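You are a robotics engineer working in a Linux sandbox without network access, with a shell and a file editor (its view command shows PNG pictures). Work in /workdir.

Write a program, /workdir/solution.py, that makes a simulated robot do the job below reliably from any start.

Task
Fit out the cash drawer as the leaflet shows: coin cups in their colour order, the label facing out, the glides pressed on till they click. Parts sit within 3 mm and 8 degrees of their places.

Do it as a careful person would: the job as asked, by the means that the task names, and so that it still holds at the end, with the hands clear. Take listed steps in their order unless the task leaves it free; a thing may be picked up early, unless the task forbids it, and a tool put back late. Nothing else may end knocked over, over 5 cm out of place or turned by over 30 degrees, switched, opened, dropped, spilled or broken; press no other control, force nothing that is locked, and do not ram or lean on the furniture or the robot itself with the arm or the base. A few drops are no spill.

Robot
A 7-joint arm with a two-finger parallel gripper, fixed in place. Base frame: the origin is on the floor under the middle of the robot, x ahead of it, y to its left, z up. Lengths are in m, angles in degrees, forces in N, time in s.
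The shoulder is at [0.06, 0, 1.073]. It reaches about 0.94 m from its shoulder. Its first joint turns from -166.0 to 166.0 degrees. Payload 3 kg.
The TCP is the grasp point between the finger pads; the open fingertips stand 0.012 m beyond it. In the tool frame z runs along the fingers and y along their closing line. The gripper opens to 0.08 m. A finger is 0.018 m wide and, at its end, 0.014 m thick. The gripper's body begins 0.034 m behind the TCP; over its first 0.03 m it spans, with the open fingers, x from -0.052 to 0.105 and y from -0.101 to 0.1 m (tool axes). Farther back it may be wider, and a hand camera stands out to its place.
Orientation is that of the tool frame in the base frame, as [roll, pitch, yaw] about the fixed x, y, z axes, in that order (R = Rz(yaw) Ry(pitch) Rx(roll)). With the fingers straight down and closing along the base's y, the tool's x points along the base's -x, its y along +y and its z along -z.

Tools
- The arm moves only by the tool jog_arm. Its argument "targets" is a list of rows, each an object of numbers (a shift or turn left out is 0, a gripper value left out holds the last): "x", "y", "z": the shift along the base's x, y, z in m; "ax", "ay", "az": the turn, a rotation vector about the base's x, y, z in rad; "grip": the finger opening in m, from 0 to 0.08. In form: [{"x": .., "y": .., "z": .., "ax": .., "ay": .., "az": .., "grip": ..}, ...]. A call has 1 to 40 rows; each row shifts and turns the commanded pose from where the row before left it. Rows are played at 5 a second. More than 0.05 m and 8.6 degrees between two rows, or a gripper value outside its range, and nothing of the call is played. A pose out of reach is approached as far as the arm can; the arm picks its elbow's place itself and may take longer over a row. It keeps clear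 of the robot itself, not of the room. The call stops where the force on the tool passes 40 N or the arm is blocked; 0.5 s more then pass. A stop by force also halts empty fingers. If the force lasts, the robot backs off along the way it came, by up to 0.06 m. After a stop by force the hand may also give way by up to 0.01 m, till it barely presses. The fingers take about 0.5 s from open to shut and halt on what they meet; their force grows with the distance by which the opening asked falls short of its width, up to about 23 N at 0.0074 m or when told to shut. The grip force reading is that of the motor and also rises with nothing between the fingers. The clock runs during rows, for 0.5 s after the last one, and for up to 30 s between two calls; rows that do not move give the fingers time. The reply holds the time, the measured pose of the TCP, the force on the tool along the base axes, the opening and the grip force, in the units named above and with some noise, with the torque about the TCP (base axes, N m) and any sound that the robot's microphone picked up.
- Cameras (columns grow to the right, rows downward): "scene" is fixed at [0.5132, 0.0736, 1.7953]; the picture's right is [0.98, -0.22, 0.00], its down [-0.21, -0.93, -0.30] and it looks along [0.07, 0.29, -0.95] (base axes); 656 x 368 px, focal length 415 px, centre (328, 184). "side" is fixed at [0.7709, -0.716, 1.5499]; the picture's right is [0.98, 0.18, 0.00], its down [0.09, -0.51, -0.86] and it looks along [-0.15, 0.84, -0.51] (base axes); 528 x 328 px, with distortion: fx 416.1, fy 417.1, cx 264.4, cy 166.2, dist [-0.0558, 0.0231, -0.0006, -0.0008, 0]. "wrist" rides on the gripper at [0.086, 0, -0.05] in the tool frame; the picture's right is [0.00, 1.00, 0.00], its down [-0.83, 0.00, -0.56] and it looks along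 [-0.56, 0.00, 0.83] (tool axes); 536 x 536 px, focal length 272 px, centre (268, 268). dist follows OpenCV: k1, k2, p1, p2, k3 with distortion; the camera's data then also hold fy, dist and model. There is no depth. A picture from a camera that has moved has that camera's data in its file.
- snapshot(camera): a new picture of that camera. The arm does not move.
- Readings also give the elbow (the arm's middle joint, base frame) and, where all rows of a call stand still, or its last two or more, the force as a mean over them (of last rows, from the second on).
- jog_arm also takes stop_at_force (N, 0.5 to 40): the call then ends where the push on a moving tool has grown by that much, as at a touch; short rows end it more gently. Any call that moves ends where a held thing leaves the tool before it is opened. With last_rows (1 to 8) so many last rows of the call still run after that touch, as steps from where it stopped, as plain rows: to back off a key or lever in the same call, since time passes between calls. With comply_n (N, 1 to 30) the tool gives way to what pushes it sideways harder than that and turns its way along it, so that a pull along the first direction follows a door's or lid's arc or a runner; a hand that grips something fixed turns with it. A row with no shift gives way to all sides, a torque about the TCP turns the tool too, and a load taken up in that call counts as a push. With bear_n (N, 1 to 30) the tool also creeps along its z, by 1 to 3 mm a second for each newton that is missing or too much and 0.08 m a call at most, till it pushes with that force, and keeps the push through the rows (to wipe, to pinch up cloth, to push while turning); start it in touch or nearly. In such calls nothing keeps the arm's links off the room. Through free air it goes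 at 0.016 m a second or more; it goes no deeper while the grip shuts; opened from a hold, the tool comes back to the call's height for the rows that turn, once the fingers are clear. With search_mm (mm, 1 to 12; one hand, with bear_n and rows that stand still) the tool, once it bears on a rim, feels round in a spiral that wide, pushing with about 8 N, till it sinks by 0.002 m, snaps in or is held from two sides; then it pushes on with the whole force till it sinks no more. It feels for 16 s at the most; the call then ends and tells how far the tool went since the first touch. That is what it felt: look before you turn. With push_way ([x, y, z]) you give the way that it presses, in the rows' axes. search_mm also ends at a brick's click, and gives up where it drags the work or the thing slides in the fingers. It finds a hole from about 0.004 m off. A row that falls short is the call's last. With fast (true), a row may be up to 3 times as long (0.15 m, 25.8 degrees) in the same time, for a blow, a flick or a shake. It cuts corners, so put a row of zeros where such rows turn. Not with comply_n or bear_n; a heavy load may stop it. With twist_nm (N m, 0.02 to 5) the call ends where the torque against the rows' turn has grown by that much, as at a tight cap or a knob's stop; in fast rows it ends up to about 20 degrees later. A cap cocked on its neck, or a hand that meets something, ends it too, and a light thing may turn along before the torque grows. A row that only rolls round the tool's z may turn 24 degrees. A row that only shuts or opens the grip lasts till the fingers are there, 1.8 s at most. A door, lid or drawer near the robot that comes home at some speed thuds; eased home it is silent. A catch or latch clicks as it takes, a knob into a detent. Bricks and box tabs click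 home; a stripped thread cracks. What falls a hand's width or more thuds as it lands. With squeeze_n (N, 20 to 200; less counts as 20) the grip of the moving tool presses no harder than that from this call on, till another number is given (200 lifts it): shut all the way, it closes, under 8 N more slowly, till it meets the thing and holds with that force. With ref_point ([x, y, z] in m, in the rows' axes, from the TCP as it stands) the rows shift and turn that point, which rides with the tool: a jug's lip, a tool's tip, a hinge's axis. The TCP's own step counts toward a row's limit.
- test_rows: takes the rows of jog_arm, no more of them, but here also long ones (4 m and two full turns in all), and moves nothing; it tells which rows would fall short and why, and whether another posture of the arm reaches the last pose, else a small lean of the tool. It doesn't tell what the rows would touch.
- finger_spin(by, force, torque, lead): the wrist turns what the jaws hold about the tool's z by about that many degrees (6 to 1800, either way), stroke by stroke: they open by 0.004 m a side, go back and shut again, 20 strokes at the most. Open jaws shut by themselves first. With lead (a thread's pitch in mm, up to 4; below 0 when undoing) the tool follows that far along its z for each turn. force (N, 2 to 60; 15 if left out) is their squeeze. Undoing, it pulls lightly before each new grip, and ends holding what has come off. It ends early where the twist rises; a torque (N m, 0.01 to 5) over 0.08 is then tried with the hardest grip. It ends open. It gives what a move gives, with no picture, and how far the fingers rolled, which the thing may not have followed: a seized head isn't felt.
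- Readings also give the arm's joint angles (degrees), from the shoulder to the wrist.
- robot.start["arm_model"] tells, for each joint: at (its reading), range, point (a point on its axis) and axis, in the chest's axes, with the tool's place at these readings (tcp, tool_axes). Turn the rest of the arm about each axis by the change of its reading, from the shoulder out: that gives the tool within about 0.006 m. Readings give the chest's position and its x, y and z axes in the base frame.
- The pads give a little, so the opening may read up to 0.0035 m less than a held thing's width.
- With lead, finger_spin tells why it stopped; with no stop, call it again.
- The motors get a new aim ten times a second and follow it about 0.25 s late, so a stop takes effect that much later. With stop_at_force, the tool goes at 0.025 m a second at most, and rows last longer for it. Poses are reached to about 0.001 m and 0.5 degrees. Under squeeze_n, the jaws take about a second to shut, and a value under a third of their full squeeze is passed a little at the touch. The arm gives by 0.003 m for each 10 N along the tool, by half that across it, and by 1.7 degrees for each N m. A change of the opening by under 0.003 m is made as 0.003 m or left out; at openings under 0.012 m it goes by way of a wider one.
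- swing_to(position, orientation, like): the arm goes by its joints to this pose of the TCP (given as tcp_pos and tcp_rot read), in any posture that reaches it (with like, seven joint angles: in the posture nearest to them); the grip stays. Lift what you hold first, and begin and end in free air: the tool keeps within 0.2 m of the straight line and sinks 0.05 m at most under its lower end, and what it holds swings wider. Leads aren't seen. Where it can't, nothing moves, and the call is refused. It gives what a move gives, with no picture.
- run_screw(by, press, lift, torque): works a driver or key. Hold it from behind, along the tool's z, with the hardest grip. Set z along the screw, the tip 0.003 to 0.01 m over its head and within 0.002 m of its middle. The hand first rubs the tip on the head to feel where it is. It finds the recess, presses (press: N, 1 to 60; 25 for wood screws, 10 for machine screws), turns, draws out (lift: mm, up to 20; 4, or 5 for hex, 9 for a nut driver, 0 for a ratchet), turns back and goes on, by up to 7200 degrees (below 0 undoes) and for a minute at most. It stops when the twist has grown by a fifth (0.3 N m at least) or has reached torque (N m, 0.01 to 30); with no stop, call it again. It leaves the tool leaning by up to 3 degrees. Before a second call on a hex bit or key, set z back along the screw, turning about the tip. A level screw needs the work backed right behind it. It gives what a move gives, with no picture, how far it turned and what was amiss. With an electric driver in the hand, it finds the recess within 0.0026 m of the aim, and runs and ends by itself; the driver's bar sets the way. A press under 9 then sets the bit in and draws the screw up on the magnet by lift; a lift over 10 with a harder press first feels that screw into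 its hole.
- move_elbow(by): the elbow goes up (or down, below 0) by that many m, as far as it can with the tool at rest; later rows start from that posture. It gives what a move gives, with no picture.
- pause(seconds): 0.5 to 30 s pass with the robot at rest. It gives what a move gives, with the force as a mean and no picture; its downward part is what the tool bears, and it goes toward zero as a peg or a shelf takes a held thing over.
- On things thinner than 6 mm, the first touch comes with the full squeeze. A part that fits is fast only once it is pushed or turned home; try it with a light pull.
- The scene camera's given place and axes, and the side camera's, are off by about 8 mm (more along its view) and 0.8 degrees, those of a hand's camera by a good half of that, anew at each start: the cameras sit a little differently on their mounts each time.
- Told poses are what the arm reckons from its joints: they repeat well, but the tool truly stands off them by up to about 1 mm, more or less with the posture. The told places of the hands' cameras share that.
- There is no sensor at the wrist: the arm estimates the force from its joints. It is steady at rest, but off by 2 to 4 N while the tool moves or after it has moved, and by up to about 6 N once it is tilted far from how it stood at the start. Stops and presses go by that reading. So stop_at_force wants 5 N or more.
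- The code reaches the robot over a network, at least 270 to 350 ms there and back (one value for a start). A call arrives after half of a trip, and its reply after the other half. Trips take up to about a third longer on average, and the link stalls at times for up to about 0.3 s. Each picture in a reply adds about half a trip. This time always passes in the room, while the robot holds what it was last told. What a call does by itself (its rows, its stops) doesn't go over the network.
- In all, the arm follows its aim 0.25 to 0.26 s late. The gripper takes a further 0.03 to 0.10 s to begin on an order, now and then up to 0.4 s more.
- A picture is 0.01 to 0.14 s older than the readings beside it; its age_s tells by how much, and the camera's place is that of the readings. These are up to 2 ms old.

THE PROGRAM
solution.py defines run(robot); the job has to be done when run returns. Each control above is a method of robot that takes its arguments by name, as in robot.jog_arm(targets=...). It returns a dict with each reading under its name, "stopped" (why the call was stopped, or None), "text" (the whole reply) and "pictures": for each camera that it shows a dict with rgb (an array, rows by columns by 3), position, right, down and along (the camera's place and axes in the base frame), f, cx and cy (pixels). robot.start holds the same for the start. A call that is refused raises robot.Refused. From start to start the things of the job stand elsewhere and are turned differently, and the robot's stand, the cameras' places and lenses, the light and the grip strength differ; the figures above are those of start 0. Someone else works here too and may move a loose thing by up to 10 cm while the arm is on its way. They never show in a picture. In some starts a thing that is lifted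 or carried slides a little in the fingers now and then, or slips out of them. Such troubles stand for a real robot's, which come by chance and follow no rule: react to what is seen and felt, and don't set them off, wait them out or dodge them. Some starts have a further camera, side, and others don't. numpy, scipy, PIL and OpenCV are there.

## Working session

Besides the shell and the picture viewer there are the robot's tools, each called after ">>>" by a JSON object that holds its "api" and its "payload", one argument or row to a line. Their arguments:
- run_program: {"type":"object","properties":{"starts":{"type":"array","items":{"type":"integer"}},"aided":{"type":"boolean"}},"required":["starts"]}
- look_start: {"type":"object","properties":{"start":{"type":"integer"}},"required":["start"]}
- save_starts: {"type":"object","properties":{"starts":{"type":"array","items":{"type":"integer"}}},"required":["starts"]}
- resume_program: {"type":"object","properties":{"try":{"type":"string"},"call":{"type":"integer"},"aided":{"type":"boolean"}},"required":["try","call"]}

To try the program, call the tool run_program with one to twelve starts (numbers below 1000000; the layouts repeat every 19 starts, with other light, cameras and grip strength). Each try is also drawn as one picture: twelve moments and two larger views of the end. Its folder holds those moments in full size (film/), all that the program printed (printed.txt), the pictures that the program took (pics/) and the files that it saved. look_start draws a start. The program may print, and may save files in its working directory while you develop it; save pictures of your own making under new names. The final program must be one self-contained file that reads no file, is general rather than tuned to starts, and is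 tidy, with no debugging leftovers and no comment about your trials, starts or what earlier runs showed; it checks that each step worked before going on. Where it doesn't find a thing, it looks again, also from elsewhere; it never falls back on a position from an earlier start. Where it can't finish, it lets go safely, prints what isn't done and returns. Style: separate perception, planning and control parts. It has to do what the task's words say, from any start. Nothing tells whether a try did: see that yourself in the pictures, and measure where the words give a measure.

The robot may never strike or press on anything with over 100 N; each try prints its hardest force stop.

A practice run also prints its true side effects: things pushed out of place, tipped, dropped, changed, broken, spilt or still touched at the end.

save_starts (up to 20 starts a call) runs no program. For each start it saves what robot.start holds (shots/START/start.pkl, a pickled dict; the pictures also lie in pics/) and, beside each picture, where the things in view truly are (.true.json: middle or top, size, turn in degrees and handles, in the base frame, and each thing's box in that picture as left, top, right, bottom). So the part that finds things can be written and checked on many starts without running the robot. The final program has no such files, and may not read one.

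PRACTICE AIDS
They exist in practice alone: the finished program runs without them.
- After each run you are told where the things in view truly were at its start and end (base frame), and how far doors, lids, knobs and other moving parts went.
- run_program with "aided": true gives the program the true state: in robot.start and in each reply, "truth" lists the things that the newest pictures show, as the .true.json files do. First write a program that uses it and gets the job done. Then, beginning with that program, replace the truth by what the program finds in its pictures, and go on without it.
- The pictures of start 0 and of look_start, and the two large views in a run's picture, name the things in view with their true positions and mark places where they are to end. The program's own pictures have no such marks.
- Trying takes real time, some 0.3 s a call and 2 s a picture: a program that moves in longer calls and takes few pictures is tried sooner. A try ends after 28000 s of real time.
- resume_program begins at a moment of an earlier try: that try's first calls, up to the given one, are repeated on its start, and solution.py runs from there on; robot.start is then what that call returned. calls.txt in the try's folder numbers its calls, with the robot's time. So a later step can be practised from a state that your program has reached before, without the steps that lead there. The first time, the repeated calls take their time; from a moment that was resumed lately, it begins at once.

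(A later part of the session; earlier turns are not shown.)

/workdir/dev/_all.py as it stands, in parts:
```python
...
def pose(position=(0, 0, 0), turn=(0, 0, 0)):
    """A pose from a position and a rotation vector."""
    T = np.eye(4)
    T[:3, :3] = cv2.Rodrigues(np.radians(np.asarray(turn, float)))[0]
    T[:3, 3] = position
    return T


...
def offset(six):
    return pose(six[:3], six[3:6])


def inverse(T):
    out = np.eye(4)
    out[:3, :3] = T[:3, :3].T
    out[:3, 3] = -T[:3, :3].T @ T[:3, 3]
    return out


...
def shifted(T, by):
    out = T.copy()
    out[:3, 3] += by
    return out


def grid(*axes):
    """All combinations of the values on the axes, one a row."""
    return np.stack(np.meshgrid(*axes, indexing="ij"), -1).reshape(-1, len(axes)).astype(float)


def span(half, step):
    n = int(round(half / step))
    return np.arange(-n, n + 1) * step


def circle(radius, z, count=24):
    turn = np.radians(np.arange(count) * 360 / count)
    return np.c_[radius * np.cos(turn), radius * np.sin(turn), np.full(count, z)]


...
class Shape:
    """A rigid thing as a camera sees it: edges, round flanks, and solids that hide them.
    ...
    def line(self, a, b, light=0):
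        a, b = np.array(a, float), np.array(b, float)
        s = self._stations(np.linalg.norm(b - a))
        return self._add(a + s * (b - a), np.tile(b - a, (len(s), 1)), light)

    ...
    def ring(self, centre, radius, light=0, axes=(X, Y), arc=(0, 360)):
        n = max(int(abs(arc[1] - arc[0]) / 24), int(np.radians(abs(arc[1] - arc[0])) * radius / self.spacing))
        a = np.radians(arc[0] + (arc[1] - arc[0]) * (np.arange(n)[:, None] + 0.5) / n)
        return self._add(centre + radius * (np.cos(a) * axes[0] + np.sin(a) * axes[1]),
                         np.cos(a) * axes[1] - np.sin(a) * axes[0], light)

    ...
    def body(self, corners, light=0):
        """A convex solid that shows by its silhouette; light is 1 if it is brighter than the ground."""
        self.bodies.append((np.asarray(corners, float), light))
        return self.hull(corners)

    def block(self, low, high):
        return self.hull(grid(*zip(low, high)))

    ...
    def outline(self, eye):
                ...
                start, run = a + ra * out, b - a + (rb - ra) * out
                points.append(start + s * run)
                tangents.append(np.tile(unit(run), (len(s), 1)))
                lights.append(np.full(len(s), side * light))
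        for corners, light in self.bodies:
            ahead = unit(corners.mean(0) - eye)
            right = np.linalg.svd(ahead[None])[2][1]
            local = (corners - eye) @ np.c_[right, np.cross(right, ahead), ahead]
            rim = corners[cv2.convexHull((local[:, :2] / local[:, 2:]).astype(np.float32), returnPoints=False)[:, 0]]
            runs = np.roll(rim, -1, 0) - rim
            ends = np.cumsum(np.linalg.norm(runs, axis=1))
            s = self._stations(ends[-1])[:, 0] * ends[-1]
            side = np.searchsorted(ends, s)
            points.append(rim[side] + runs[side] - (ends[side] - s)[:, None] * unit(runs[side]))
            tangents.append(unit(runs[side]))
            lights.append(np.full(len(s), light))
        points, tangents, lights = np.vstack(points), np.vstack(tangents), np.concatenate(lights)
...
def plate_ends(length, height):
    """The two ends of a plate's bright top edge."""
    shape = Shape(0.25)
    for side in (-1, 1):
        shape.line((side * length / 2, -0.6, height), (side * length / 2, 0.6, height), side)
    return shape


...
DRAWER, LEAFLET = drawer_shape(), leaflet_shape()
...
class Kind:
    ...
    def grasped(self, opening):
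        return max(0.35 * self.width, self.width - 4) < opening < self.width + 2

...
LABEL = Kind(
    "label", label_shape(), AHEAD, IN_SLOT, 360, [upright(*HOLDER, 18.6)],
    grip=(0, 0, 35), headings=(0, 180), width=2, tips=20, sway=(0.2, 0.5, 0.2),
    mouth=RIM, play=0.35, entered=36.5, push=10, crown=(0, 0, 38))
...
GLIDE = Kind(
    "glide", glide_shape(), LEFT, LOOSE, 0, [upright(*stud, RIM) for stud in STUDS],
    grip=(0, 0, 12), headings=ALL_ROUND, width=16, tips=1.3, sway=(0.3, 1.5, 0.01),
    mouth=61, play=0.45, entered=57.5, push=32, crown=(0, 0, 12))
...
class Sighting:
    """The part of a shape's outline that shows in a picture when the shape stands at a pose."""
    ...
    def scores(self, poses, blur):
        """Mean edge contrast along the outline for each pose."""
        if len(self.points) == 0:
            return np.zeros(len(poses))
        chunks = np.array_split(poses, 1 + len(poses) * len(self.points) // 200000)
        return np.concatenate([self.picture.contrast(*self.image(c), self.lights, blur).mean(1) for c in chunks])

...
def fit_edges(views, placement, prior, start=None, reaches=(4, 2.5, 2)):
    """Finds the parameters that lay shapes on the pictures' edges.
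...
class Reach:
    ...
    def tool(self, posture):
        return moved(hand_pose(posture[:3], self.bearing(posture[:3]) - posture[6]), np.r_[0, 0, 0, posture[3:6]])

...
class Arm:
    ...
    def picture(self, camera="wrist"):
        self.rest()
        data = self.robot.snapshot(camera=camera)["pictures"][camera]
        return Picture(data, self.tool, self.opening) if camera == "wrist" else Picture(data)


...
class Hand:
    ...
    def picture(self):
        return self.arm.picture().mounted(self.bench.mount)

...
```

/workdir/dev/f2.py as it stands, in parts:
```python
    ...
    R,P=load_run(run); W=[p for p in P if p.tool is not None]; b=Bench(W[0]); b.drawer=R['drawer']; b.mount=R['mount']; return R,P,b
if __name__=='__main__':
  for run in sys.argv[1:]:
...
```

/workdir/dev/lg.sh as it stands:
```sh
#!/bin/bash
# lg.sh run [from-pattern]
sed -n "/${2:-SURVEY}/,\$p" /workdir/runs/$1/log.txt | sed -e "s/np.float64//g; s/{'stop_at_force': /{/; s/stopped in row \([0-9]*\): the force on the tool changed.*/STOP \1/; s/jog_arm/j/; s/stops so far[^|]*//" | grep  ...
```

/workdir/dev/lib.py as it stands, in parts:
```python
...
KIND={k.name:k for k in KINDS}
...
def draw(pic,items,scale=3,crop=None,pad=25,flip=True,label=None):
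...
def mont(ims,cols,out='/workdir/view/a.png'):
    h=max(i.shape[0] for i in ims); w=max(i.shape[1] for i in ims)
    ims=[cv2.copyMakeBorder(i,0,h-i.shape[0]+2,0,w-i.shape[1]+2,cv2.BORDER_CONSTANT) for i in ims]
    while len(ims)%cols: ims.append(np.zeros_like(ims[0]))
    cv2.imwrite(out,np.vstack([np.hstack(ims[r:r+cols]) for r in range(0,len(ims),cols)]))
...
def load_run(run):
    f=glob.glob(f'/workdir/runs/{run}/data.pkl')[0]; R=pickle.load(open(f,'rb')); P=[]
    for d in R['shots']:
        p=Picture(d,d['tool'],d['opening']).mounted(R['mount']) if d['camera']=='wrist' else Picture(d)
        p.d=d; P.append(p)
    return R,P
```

```bash
cd /workdir && dev/lg.sh 015_start4 | grep -A42 "TAKEN note weight None \[305" | cut -c1-200; for s in 20 25 21 4; do echo; grep -n "TAKEN label" -A3 runs/015_start$s/log.txt | grep "pic " | head -2; done
```

```text
  TAKEN note weight None [305.82  50.81  11.5    0.     0.    89.97] heading -180 lean 0 [ 0.16  0.    0.36 -0.   -0.3  -0.  ]
[199] j 17  [107.75  83.59  97.76] F [0.2, -1.5, 1.3] op 0.0136 
[201] pic 32 t=438.7 q=[21.4, 38.1, 14.1, 100.6, -13.1, 43.0, -3.2]
  in_hand [-0.13  1.16  0.39  1.65  0.09 -0.56] [((0.79), 107), ((0.68), 94), ((0.58), 80), ((0.41), 58), ((0.13), 19)] est-true [-0.3  -0.06 -0.83] tilt 0
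  drawer_in [-0.18 -1.79  0.74] [-0.05 -0.04 -0.02] 1.0 196
[202] j 5 {8.0} [107.47  82.6   84.16] F [0.2, -0.5, 0.4] op 0.0136 
[203] j 5 {8.0} [108.39  82.39  78.96] F [2.4, -1.3, 0.9] op 0.0136 
[204] j 3 {8.0} [108.32  82.46  78.76] F [0.8, -1.7, -0.1] op 0.0136 
[205] j 3 {8.0} [107.96  82.25  79.06] F [1.5, -0.1, 0.3] op 0.0136 
[206] j 30 {8.0} [108.11  82.67  75.36] F [1.3, -0.7, 0.3] op 0.0136 STOP 6
[207] j 3  [107.75  82.32  82.46] F [1.0, -2.5, -1.5] op 0.0136 
[208] j 4  [107.68  83.66  97.66] F [1.3, -1.2, -0.2] op 0.0136 
[210] pic 33 t=452.1 q=[21.5, 38.9, 14.2, 98.9, -12.8, 45.7, -4.1]
  in_hand [ 0.23  0.97 -0.21  2.2  -0.09 -0.19] [((0.69), 95), ((0.67), 93), ((0.68), 95), ((0.36), 51), ((0.29), 42)] est-true [-0.72 -0.58 -0.46] tilt 1
  drawer_in [-0.03 -1.89  0.62] [-0.05 -0.05 -0.02] 1.0 198
[211] j 5 {8.0} [108.46  82.74  83.56] F [2.1, -0.8, -0.1] op 0.0136 
[212] j 5 {8.0} [107.4   82.96  79.56] F [1.3, -0.7, 0.0] op 0.0136 
[213] j 3 {8.0} [108.25  82.25  79.56] F [1.8, -1.2, -0.1] op 0.0136 
[214] j 30 {8.0} [108.46  82.74  36.86] F [2.7, -1.3, 6.3] op 0.0136 
  INSERTED note weight [ 0.57 -1.52 -0.36 -0.25 -0.04 -0.21]
[215] j 1  [108.32  82.74  36.86] F [1.4, -1.5, 2.0] op 0.0238 
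[216] j 7  [107.61  82.32  89.36] F [1.6, -1.8, -1.1] op 0.0238 
[218] pic 34 t=469.4 q=[22.4, 40.5, 13.6, 96.7, -13.0, 48.7, -3.6]
  refit note weight True [ 0.24 -0.1  -0.34  0.    0.   -1.3 ] [((0.84), 136), ((0.84), 136), ((0.52), 84)] est-true [-0.55 -0.03  0.  ] tilt 0
  drawer_in [-0.44 -1.88  0.91] [-0.06 -0.02  0.  ] 1.0 201
  SECURE note weight False [ 0.24 -0.1  -0.34  0.    0.   -1.3 ]
[219] j 3  [108.18  84.3   91.96] F [0.0, -1.2, 0.8] op 0.0238 
[221] pic 35 t=474.0 q=[21.9, 38.8, 13.6, 100.6, -12.7, 42.0, -1.8]
  refit note weight True [ 0.18 -0.53 -0.06  0.    0.   -0.09] [((0.84), 134), ((0.84), 134), ((0.52), 84)] est-true [-0.44 -0.56 -0.06] tilt 0
[222] j 6 {8.0} [108.11  83.95  62.36] F [0.4, -0.6, 2.2] op 0.0238 
[223] j 5 {8.0} [109.24  83.09  51.86] F [-0.4, -0.4, 2.0] op 0.0238 
[224] j 5 {8.0} [108.46  83.73  42.56] F [0.4, 0.7, 2.1] op 0.0238 
[225] j 5 {8.0} [108.53  83.1   36.56] F [1.6, -0.9, 0.8] op 0.0238 
[226] j 1  [108.53  83.1   36.86] F [1.7, -1.3, 1.0] op 0.0136 
[227] j 5  [108.53  82.96  56.56] F [1.5, -1.4, -1.6] op 0.0136 
  TAKEN note weight None [108.41  83.37   5.6    0.     0.    -1.38] heading 89 lean 0 [-0.27  0.    0.26  0.    0.2  -0.  ]
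[228] j 5  [107.05  84.02  98.46] F [0.9, -0.1, 0.2] op 0.0136 
[230] pic 36 t=488.6 q=[21.6, 38.0, 13.9, 100.9, -12.7, 42.4, -3.2]
  in_hand [ 0.11  0.46  0.4   1.18 -0.03  0.2 ] [((0.72), 98), ((0.68), 94), ((0.45), 63), ((0.42), 59), ((0.27), 39)] est-true [ 0.21 -0.27 -0.87] tilt 0
  drawer_in [-0.08 -1.79  0.9 ] [-0.04 -0.08 -0.01] 1.0 193
[231] j 5 {8.0} [108.03  82.32  84.26] F [0.3, -1.2, 0.6] op 0.0136 
[232] j 4 {8.0} [108.46  82.46  77.96] F [1.1, 0.4, 0.8] op 0.0136 
[233] j 3 {8.0} [108.18  82.32  79.06] F [1.5, -1.5, -0.2] op 0.0136 

389-[320] pic 49 t=687.0 q=[26.9, 23.8, 24.8, 127.3, -18.1, 32.2, -70.0]

452-[374] pic 55 t=787.5 q=[23.0, 31.7, 29.6, 116.1, -25.1, 38.5, -66.3]

412-[340] pic 51 t=734.3 q=[43.2, 20.9, -0.9, 128.8, 1.1, 30.5, 86.3]

489-[406] pic 61 t=824.8 q=[15.7, 12.4, 36.0, 146.7, -18.3, 24.3, -67.4]
```

```bash
cd /workdir && cat > dev/t2.py <<'E'
from lib import *
# t2.py kind cols size crop overlay runs... : in-hand pictures
kind=sys.argv[1]; cols=int(sys.argv[2]); size=int(sys.argv[3]); crop=tuple(int(x) for x in sys.argv[4].split(',')); ov=int(sys.argv[5]); n=int(sys.argv[6]); ims=[]
for run in sys.argv[7:]:
    R,P=load_run(run); k=0
    for i,p in enumerate(P):
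        o=p.d.get('overlay') or []
        if any(kind in nme for nme,_ in o) and KIND[[nme for nme,_ in o if kind in nme][0]].grasped(p.opening) and k<n:
            k+=1
            ims.append(draw(p,[(DRAWER if nme=='drawer' else KIND[nme].shape,T) for nme,T in o] if ov else [],scale=size,crop=crop,label=f'{run} {i}'))
mont(ims,cols)
E
python dev/t2.py label 4 470 190,270,346,470 0 1 015_start20 015_start25 015_start21 015_start4 015_start0 015_start22 014_start10
```

```text
(no output)
```

View /workdir/view/a.png

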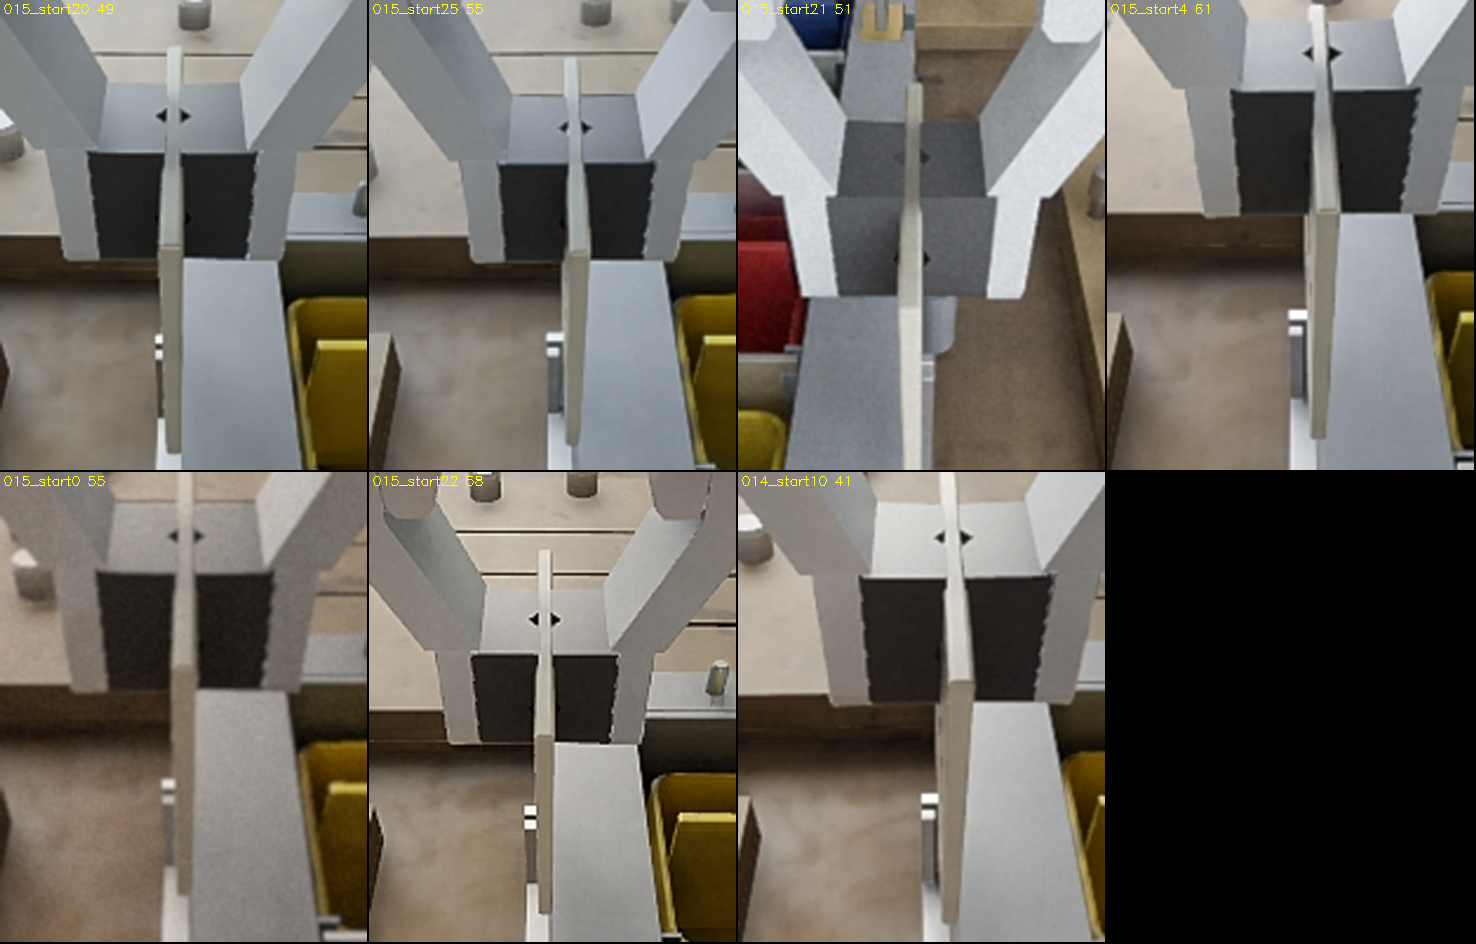

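```bash
cd /workdir && cat > dev/t3.py <<'E'
from lib import *
R,P=load_run('015_start21')
tr=P[-1].d['truth']; print(type(tr), tr.keys() if isinstance(tr,dict) else len(tr))
L=tr if isinstance(tr,list) else sum([v for v in tr.values() if isinstance(v,list)],[])
for t in L[:2]+[t for t in L if 'label' in t['name']]: print(t)
print([t['name'] for t in L])
E
python dev/t3.py; dev/lg.sh 015_start21 "TAKEN label" | head -32;  dev/lg.sh 015_start25 "TAKEN label" | head -32
```

```text
<class 'list'> 16
{'name': 'long divider', 'centre': [0.581, 0.355, 0.768], 'size': [0.284, 0.002, 0.044], 'yaw': -45.0, 'tilt': 0, 'foot_top_z': [0.746, 0.79]}
{'name': 'cross divider', 'centre': [0.564, 0.439, 0.768], 'size': [0.198, 0.002, 0.044], 'yaw': 45.0, 'tilt': 0, 'foot_top_z': [0.746, 0.79]}
{'name': 'cash label', 'centre': [0.462, 0.365, 0.778], 'size': [0.05, 0.002, 0.038], 'yaw': -45.0, 'tilt': 0, 'foot_top_z': [0.759, 0.797]}
['long divider', 'cross divider', 'cross divider', 'cross divider', 'yellow coin cup', 'note weight', 'red coin cup', 'note weight', 'green coin cup', 'note weight', 'blue coin cup', 'note weight', 'drawer lock', 'drawer pull', 'cash label', 'drawer glide']
  TAKEN label None [-108.98 -194.72    5.09   -0.     -0.     -0.24] heading 0 lean 0 [-0.23  0.    0.29  0.   -0.2   0.  ]
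[338] j 8  [ -92.38 -123.29  102.18] F [0.6, 0.1, 1.1] op 0.002 
[340] pic 51 t=734.3 q=[43.2, 20.9, -0.9, 128.8, 1.1, 30.5, 86.3]
  in_hand [ 0.02 -0.21 -0.17 -0.02  0.06 -0.11] [((0.62), 41), ((0.58), 35), ((0.5), 29), ((0.48), 27), ((0.49), 28)] est-true [ 1.55 -0.69 -1.16] tilt 0
  drawer_in [-0.16 -0.06  0.37] [-0.05 -0.03  0.  ] 0.93 309
[341] j 4 {8.0} [ -92.17 -123.93   95.88] F [0.7, 0.0, 0.1] op 0.002 
[342] j 5 {8.0} [ -92.45 -123.08   90.88] F [-0.1, 0.1, 0.8] op 0.002 
[343] j 3 {8.0} [ -92.74 -123.08   90.88] F [1.7, -0.4, -0.9] op 0.002 
[344] j 3 {8.0} [ -92.67 -123.15   90.98] F [0.2, 0.4, -0.2] op 0.002 
[345] j 3 {8.0} [ -92.31 -124.07   90.38] F [1.6, 0.9, 0.9] op 0.002 
[346] j 3 {8.0} [ -92.24 -123.57   90.58] F [1.4, 1.4, -0.5] op 0.002 
[347] j 16 {8.0} [ -92.24 -122.87   78.28] F [0.6, 0.6, 1.5] op 0.002 STOP 10
[348] j 6  [ -92.1  -123.43   94.68] F [0.5, 0.3, 0.2] op 0.002 
[349] j 3  [ -92.38 -123.01  101.68] F [0.7, 0.0, 1.1] op 0.002 
[351] pic 52 t=752.3 q=[43.1, 21.0, -0.8, 128.7, 1.3, 30.6, 86.2]
  in_hand [-0.03 -0.03 -0.01  0.01  0.07 -0.09] [((0.6), 38), ((0.52), 32), ((0.49), 29), ((0.47), 27), ((0.42), 24)] est-true [ 1.83 -0.4  -1.67] tilt 0
  drawer_in [-0.2  0.   0.5] [-0.05 -0.01  0.  ] 0.95 317
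[352] j 4 {8.0} [ -92.45 -123.5    96.18] F [-0.2, -0.5, 0.2] op 0.002 
[353] j 4 {8.0} [ -92.17 -123.22   90.98] F [0.8, 0.4, 1.1] op 0.002 
[354] j 17 {8.0} [ -92.17 -122.66   77.98] F [0.2, 0.1, 1.8] op 0.002 STOP 13
[355] j 5 {'bear_n': 10, 'search_mm': 2.0, 'push_way': [0, 0, -1]} [ -90.33 -123.22   65.88] F [1.5, 0.2, 0.3] op 0.002 the tool went since the first touch: [0.0011, -0.0017, -0.0118] | stopped in row 5: it sank and bears again, o
[356] j 1 {8.0} [ -90.33 -123.22   65.88] F [1.5, 0.0, 0.5] op 0.002 
  INSERTED label [ 1.91  0.5  11.81  0.59 -0.07 -0.15]
[357] j 1  [ -90.33 -123.22   65.88] F [1.6, 0.2, 0.3] op 0.0148 
[358] j 3  [ -90.05 -123.08   86.78] F [0.9, 0.7, -0.3] op 0.0148 
[359] j 1  [ -90.12 -123.01   86.68] F [0.9, 0.7, -0.3] op 0.0 
[360] j 1  [ -92.04 -129.59   86.68] F [0.4, 0.7, -0.3] op 0.0 
[361] j 23 {10} [ -91.82 -128.95   69.98] F [0.5, 0.8, 2.1] op 0.0 STOP 18
[362] j 4  [ -91.89 -129.44   94.88] F [1.0, 0.1, 1.0] op 0.0 
  PRESSED label 10 0.64
  SECURE label True [0. 0. 0. 0. 0. 0.]
[363] j 14  [   0.17 -203.99   84.48] F [1.1, 0.0, 0.3] op 0.0 
  TAKEN label None [-110.04 -195.09    5.05   -0.     -0.      0.1 ] heading -180 lean 0 [-0.18  0.    0.58  0.   -0.2   0.  ]
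[372] j 8  [ -91.72 -122.71  102.43] F [-0.3, -0.5, 1.7] op 0.0017 
[374] pic 55 t=787.5 q=[23.0, 31.7, 29.6, 116.1, -25.1, 38.5, -66.3]
  in_hand [-0.58 -0.69 -5.2  -0.17  0.06 -0.38] [((0.39), 29), ((0.43), 32), ((0.55), 35), ((0.48), 31), ((0.22), 14)] est-true [-1.24 -0.6  -6.88] tilt 0
  drawer_in [-0.2  -0.45 -0.12] [0.07 0.05 0.11] 0.94 280
[375] j 3 {8.0} [ -91.94 -123.21  100.23] F [-0.6, 0.5, 1.3] op 0.0017 
[376] j 5 {8.0} [ -91.37 -123.78   95.73] F [0.6, 0.3, 1.4] op 0.0017 
[377] j 16 {8.0} [ -90.88 -123.56   77.73] F [0.1, 0.3, 1.0] op 0.0017 STOP 16
[378] j 8  [ -90.88 -123.99  100.23] F [-1.3, 1.8, -2.1] op 0.0017 
[379] j 3  [ -91.44 -123.    107.73] F [-1.3, -0.8, -0.2] op 0.0017 
[381] pic 56 t=800.8 q=[22.5, 31.0, 30.0, 116.5, -24.9, 38.4, -66.8]
  in_hand [ 0.1  -0.    0.06 -0.02 -0.02  0.02] [((0.65), 42), ((0.6), 39), ((0.51), 33), ((0.49), 32), ((0.52), 34)] est-true [-0.79 -0.66 -6.62] tilt 0
  drawer_in [-0.23 -0.59  0.04] [0.06 0.05 0.12] 0.93 285
[382] j 5 {8.0} [ -92.15 -123.56  100.83] F [-0.2, -0.9, 1.1] op 0.0017 
[383] j 5 {8.0} [ -91.09 -123.63   95.23] F [0.8, -0.7, 1.9] op 0.0017 
[384] j 3 {8.0} [ -90.81 -124.06   95.63] F [-0.7, 0.2, 0.3] op 0.0017 
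[385] j 3 {8.0} [ -91.58 -123.85   95.93] F [0.2, 0.0, -0.2] op 0.0017 
[386] j 16 {8.0} [ -91.16 -123.85   77.63] F [-0.8, 0.2, 1.4] op 0.0017 STOP 15
[387] j 5 {'bear_n': 10, 'search_mm': 2.0, 'push_way': [0, 0, -1]} [ -91.23 -123.63   75.43] F [-1.0, 1.4, 0.9] op 0.0017 the tool went since the first touch: [-0.0001, -0.0005, -0.0023] | stopped in row 5: it sank and bears again
[388] j 3 {8.0} [ -91.09 -123.49   75.33] F [-2.1, 0.0, 7.2] op 0.0017 
  INSERTED label [-0.55 -0.36 16.03  0.19  1.04  2.22]
[389] j 1  [ -91.16 -123.56   75.33] F [-0.4, 1.5, 0.3] op 0.0148 
[390] j 2  [ -90.81 -124.06   82.73] F [-0.8, 0.2, -1.8] op 0.0148 
[391] j 1  [ -90.88 -124.13   82.73] F [-1.4, -0.3, -1.7] op 0.0014 
[392] j 1  [ -91.93 -119.96   85.53] F [-3.8, -6.2, -3.1] op 0.0017 
[393] j 22 {10} [ -92.08 -119.96   85.43] F [-4.4, -5.4, 1.2] op 0.0017 STOP 4
[394] j 4  [ -92.36 -117.13  110.13] F [-0.1, 0.6, -1.9] op 0.0017 
  PRESSED label 10 15.99
[395] j 3  [ -97.87 -115.57   97.73] F [-5.6, 2.4, 19.6] op 0.0017 
[396] j 1  [ -95.75 -115.29   96.83] F [-5.5, 1.8, 19.6] op 0.0017 
[397] j 2  [ -95.19 -114.86   96.43] F [0.2, -0.8, 2.2] op 0.0017 | stopped in row 2: the force on the tool passed its limit at 41 N (the readings are from after the stop); the commanded pose is now the measured one
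[398] j 33 {15} [ -95.54 -114.23   96.23] F [-0.5, 0.2, -0.6] op 0.0017 | STOP 7
```

```bash
cd /workdir && python dev/t2.py glide 6 260 208,250,328,370 0 3 015_start21 015_start4 015_start0 015_start22 014_start10 && cp view/a.png view/b.png && python dev/t2.py glide 6 260 208,250,328,370 1 3 015_start21 015_start4 015_start0 015_start22 014_start10 && python - <<'E'
import cv2,numpy as np
cv2.imwrite('/workdir/view/a.png',np.vstack([cv2.imread('/workdir/view/b.png'),cv2.imread('/workdir/view/a.png')[:262]]))
E
```

```text
(no output)
```

View /workdir/view/a.png

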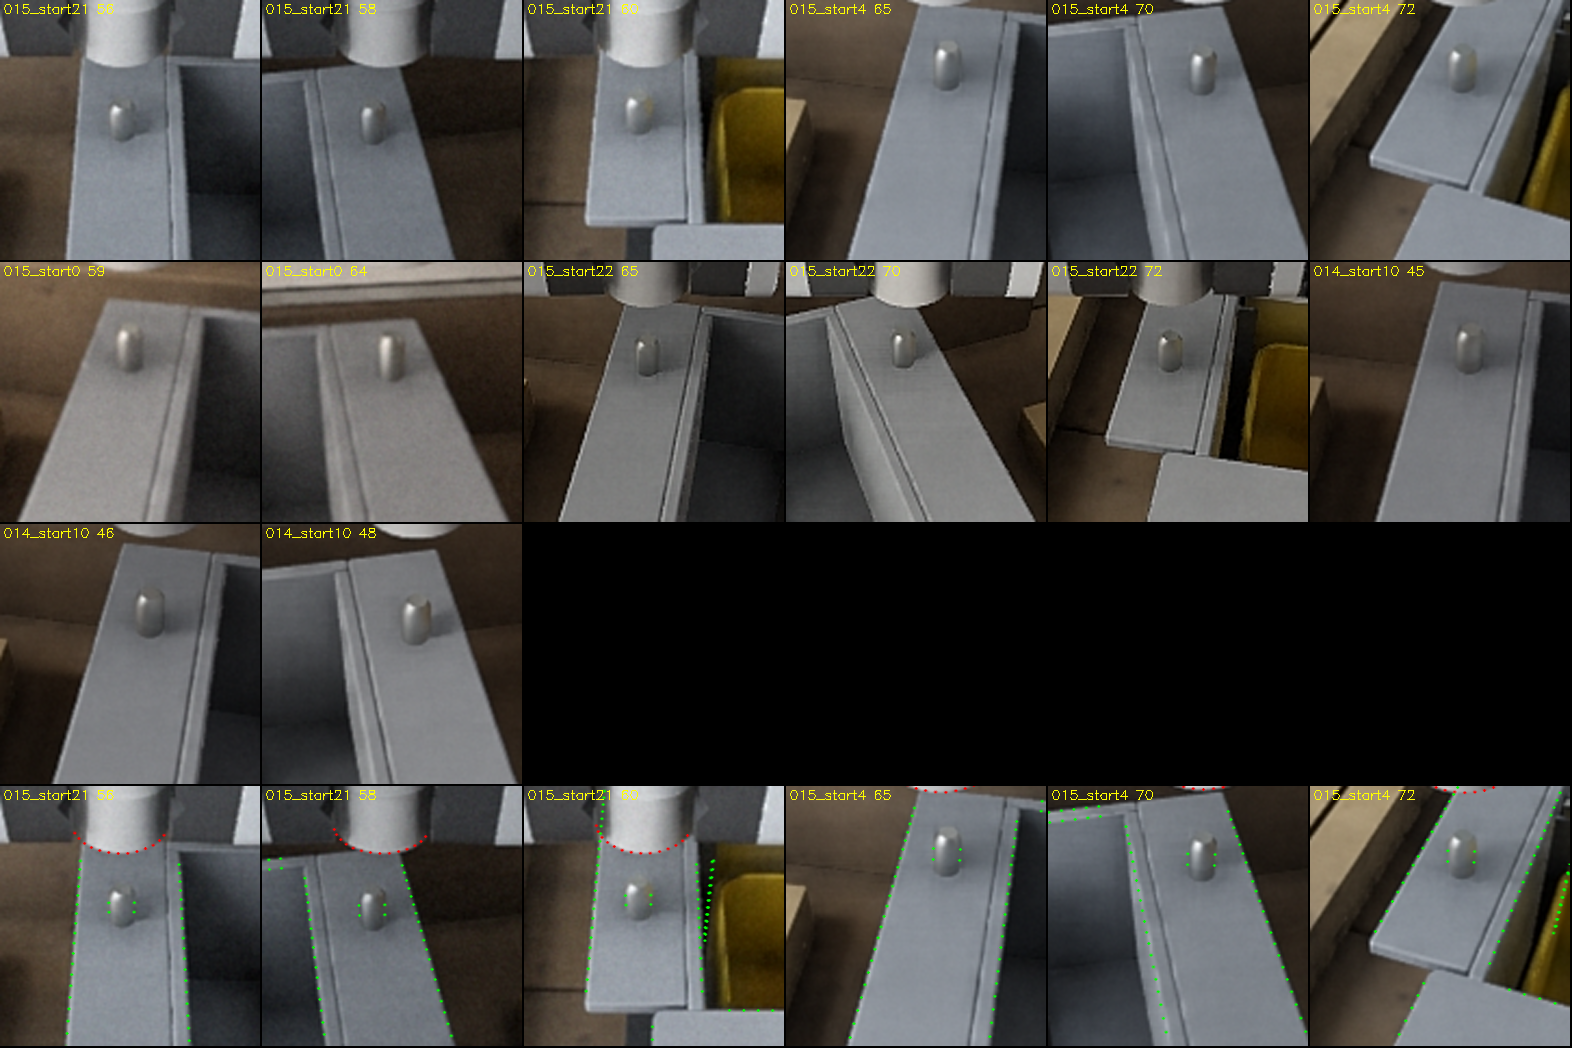

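```bash
cd /workdir && python dev/t2.py glide 6 260 208,310,328,430 0 2 015_start21 015_start4 015_start0 015_start22 014_start10 && cp view/a.png view/b.png && python dev/t2.py glide 6 260 208,310,328,430 1 2 015_start21 015_start4 015_start0 015_start22 014_start10 && python - <<'E'
import cv2,numpy as np
cv2.imwrite('/workdir/view/a.png',np.vstack([cv2.imread('/workdir/view/b.png'),cv2.imread('/workdir/view/a.png')[:262]]))
E
```

```text
(no output)
```

View /workdir/view/a.png

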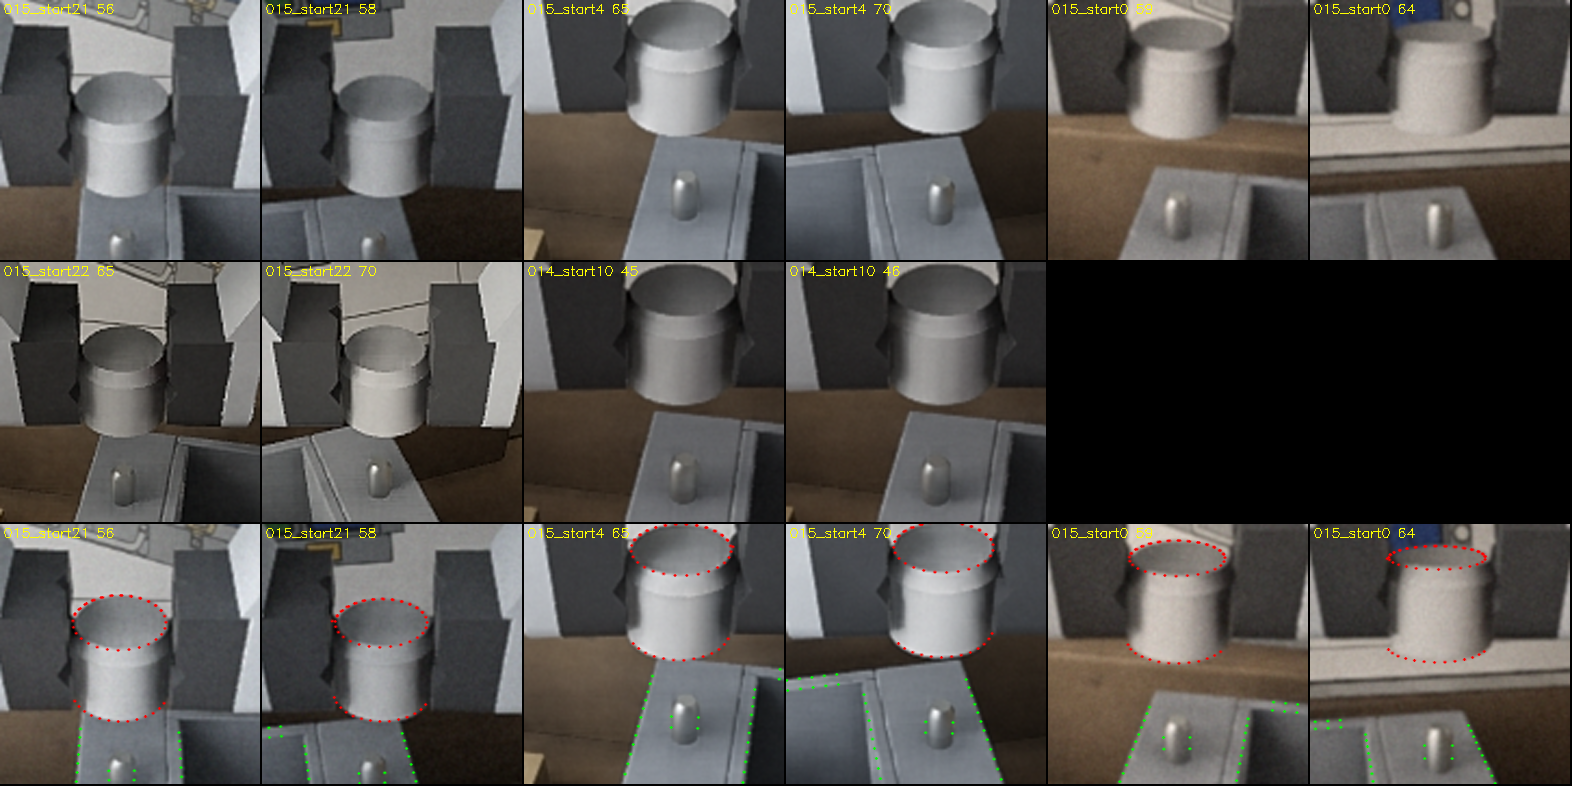

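```bash
cd /workdir && cat > dev/ih.py <<'E'
from lib import *
def dataset(runs):
    out=[]
    for run in runs:
        R,P=load_run(run); last=None
        for i,p in enumerate(P):
            for n,T in p.d.get('overlay') or []:
                if n=='drawer': continue
                k=KIND[n]
                if k.grasped(p.opening): out.append((run,i,k,p,inverse(p.tool)@T,last,R))
                else: last=(p,T)
    return out
RUNS=['015_start20','015_start25','015_start21','015_start4','015_start0','015_start22','014_start10']
if __name__=='__main__':
    def ends(length,height,light):
        s=Shape(0.25)
        for side in (-1,1):
            s.line((side*length/2,-.6,height),(side*length/2,.6,height),side*light).line((side*length/2,-.6,0),(side*length/2,.6,0))
        return s.block((-length/2,-1,0),(length/2,1,height))
    for run,i,k,p,held,last,R in dataset(RUNS):
        if k is not LABEL: continue
        D=inverse(R['drawer']); q,T=last
        res=[]
        for light in (1,0):
            al=span(3,.1); poses=np.array([T@pose(a*X) for a in al]); sc=Sighting(q,plate_ends(50,38) if light else ends(50,38,0),T).scores(poses,.8)
            res.append((D@poses[sc.argmax()])[0,3])
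        T0=p.tool@held; out=[]
        for blur in (.6,1.0):
            g=grid(span(2.5,.1),np.arange(-7,10,.2)); poses=np.array([T0@pose((a,0,-b)) for a,b in g]); s=Sighting(p,ends(50,38,0),T0); sc=s.scores(poses,blur); j=sc.argmax()
            far=abs(g[:,1]-g[j,1])>1.5
            out.append((g[j],round(sc[j],2),round(sc[far].max(),2),len(s.points)))
        print(run,i,'board x',(D@T)[0,3].round(2),np.round(res,2),'| held x',held[0,3].round(2),'z',held[2,3].round(2),out)
E
python dev/ih.py | sed 's/np.float32//g'
```

```text
015_start20 49 board x -110.15 [-110.25 -110.25] | held x -0.19 z 39.18 [(array([ 0.4, -5.6]), np.float64(0.58), np.float64(0.57), 9), (array([ 0.3, -5.4]), np.float64(0.56), np.float64(0.54), 9)]
015_start20 50 board x -110.15 [-110.25 -110.25] | held x -0.06 z 39.23 [(array([ 0.2, -5.2]), np.float64(0.71), np.float64(0.63), 9), (array([ 0., -5.]), np.float64(0.63), np.float64(0.54), 9)]
015_start20 51 board x -110.15 [-110.25 -110.25] | held x -0.09 z 38.97 [(array([ 0.7, -5.4]), np.float64(0.68), np.float64(0.57), 8), (array([ 0.7, -5.4]), np.float64(0.65), np.float64(0.54), 8)]
015_start25 55 board x -110.04 [-109.94 -109.94] | held x -0.91 z 40.78 [(array([-1.5, -3.8]), np.float64(0.45), np.float64(0.37), 8), (array([-1.5, -3.8]), np.float64(0.35), np.float64(0.35), 8)]
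015_start25 56 board x -110.04 [-109.94 -109.94] | held x -0.81 z 40.72 [(array([-0.1, -6. ]), np.float64(0.55), np.float64(0.54), 8), (array([ 0., -6.]), np.float64(0.48), np.float64(0.47), 8)]
015_start21 51 board x -108.98 [-109.98 -109.78] | held x -0.38 z 35.46 [(array([-0.3,  0. ]), np.float64(0.68), np.float64(0.45), 11), (array([0.1, 0.2]), np.float64(0.65), np.float64(0.47), 11)]
015_start21 52 board x -108.98 [-109.98 -109.78] | held x -0.35 z 35.47 [(array([-0.3,  0.2]), np.float64(0.59), np.float64(0.52), 11), (array([0. , 0.4]), np.float64(0.58), np.float64(0.48), 11)]
015_start4 61 board x -110.56 [-110.66 -110.66] | held x 0.38 z 35.31 [(array([-0.3,  1. ]), np.float64(0.7), np.float64(0.39), 12), (array([-0.3,  1. ]), np.float64(0.68), np.float64(0.38), 12)]
015_start0 55 board x -110.14 [-109.84 -109.84] | held x -0.02 z 34.66 [(array([0. , 0.2]), np.float64(0.64), np.float64(0.38), 12), (array([0. , 0.2]), np.float64(0.64), np.float64(0.37), 12)]
015_start22 58 board x -109.71 [-110.01 -110.01] | held x 0.27 z 34.95 [(array([-1.1,  0.2]), np.float64(0.75), np.float64(0.58), 12), (array([-1. ,  0.2]), np.float64(0.71), np.float64(0.56), 12)]
014_start10 41 board x -109.98 [-109.88 -109.88] | held x 0.07 z 35.86 [(array([-0.1, -1.8]), np.float64(0.6), np.float64(0.46), 8), (array([-1. , -1.2]), np.float64(0.51), np.float64(0.31), 8)]
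```

```bash
cd /workdir && cat > dev/ih2.py <<'E'
from ih import *
def cand(kind,shape,picture,held,slides):
    found=[]
    for slide in slides:
        def placement(x): return [shifted(picture.tool @ offset(x) @ held, -slide * Z)]
        fit = fit_edges([(picture, shape, ())], placement, (0.6, 0.15, 1.0, *kind.sway), reaches=(6, 4, 2.5, 2))
        found.append((fit.support,fit.count,placement(fit.x)[0]))
    return found
g0=Shape(1.5).ring(12 * Z, 6.85, 0).body(np.vstack([circle(8, 0), circle(8, 10.7), circle(6.85, 12)]))
stat=collections.defaultdict(list)
for run,i,k,p,held,last,R in dataset(RUNS):
    if k.is_plate: continue
    shape=g0 if k is GLIDE else k.shape
    T0=p.tool@held
    sl=np.arange(-10,12.1,.5)
    sc=np.array([Sighting(p,shape,shifted(T0,-s*Z)).scores(shifted(T0,-s*Z)[None],1.0)[0] for s in sl])
    near=abs(sl)<=1.0; far=abs(sl)>=2.5
    f=cand(k,shape,p,held,(0,2.5,5,7.5,10,-2.5,-5,-7.5))
    d=[abs((T-T0)[2,3]) for _,_,T in f]
    wrong=max([s for (s,_,_),e in zip(f,d) if e>1.8]+[0])
    stat[k.name].append((sc[near].max(),sc[near].max()-sc[far].max(),f[0][0],f[0][0]-wrong))
for n,v in stat.items():
    v=np.array(v); print(n,len(v),'score',v[:,0].min().round(2),'margin',np.sort(v[:,1])[:5],np.median(v[:,1]).round(2),'| support',v[:,2].min().round(2),'margin',np.sort(v[:,3])[:5],np.median(v[:,3]).round(2))
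E
python dev/ih2.py
```

```text
note weight 39 score 0.4 margin [0.05 0.07 0.08 0.08 0.09] 0.12 | support 0.57 margin [-0.04  0.    0.02  0.03  0.05] 0.26
coin cup 31 score 0.58 margin [0.22 0.26 0.26 0.26 0.27] 0.32 | support 0.55 margin [0.05 0.05 0.09 0.1  0.13] 0.2
lock 7 score 0.6 margin [0.1  0.14 0.14 0.14 0.15] 0.14 | support 0.91 margin [0.11 0.17 0.19 0.2  0.24] 0.2
pull 5 score 0.6 margin [0.24 0.26 0.3  0.3  0.32] 0.3 | support 0.73 margin [0.15 0.21 0.25 0.33 0.37] 0.25
glide 21 score 0.46 margin [0.13 0.16 0.24 0.25 0.26] 0.38 | support 0.73 margin [0.2  0.25 0.35 0.36 0.39] 0.5
```

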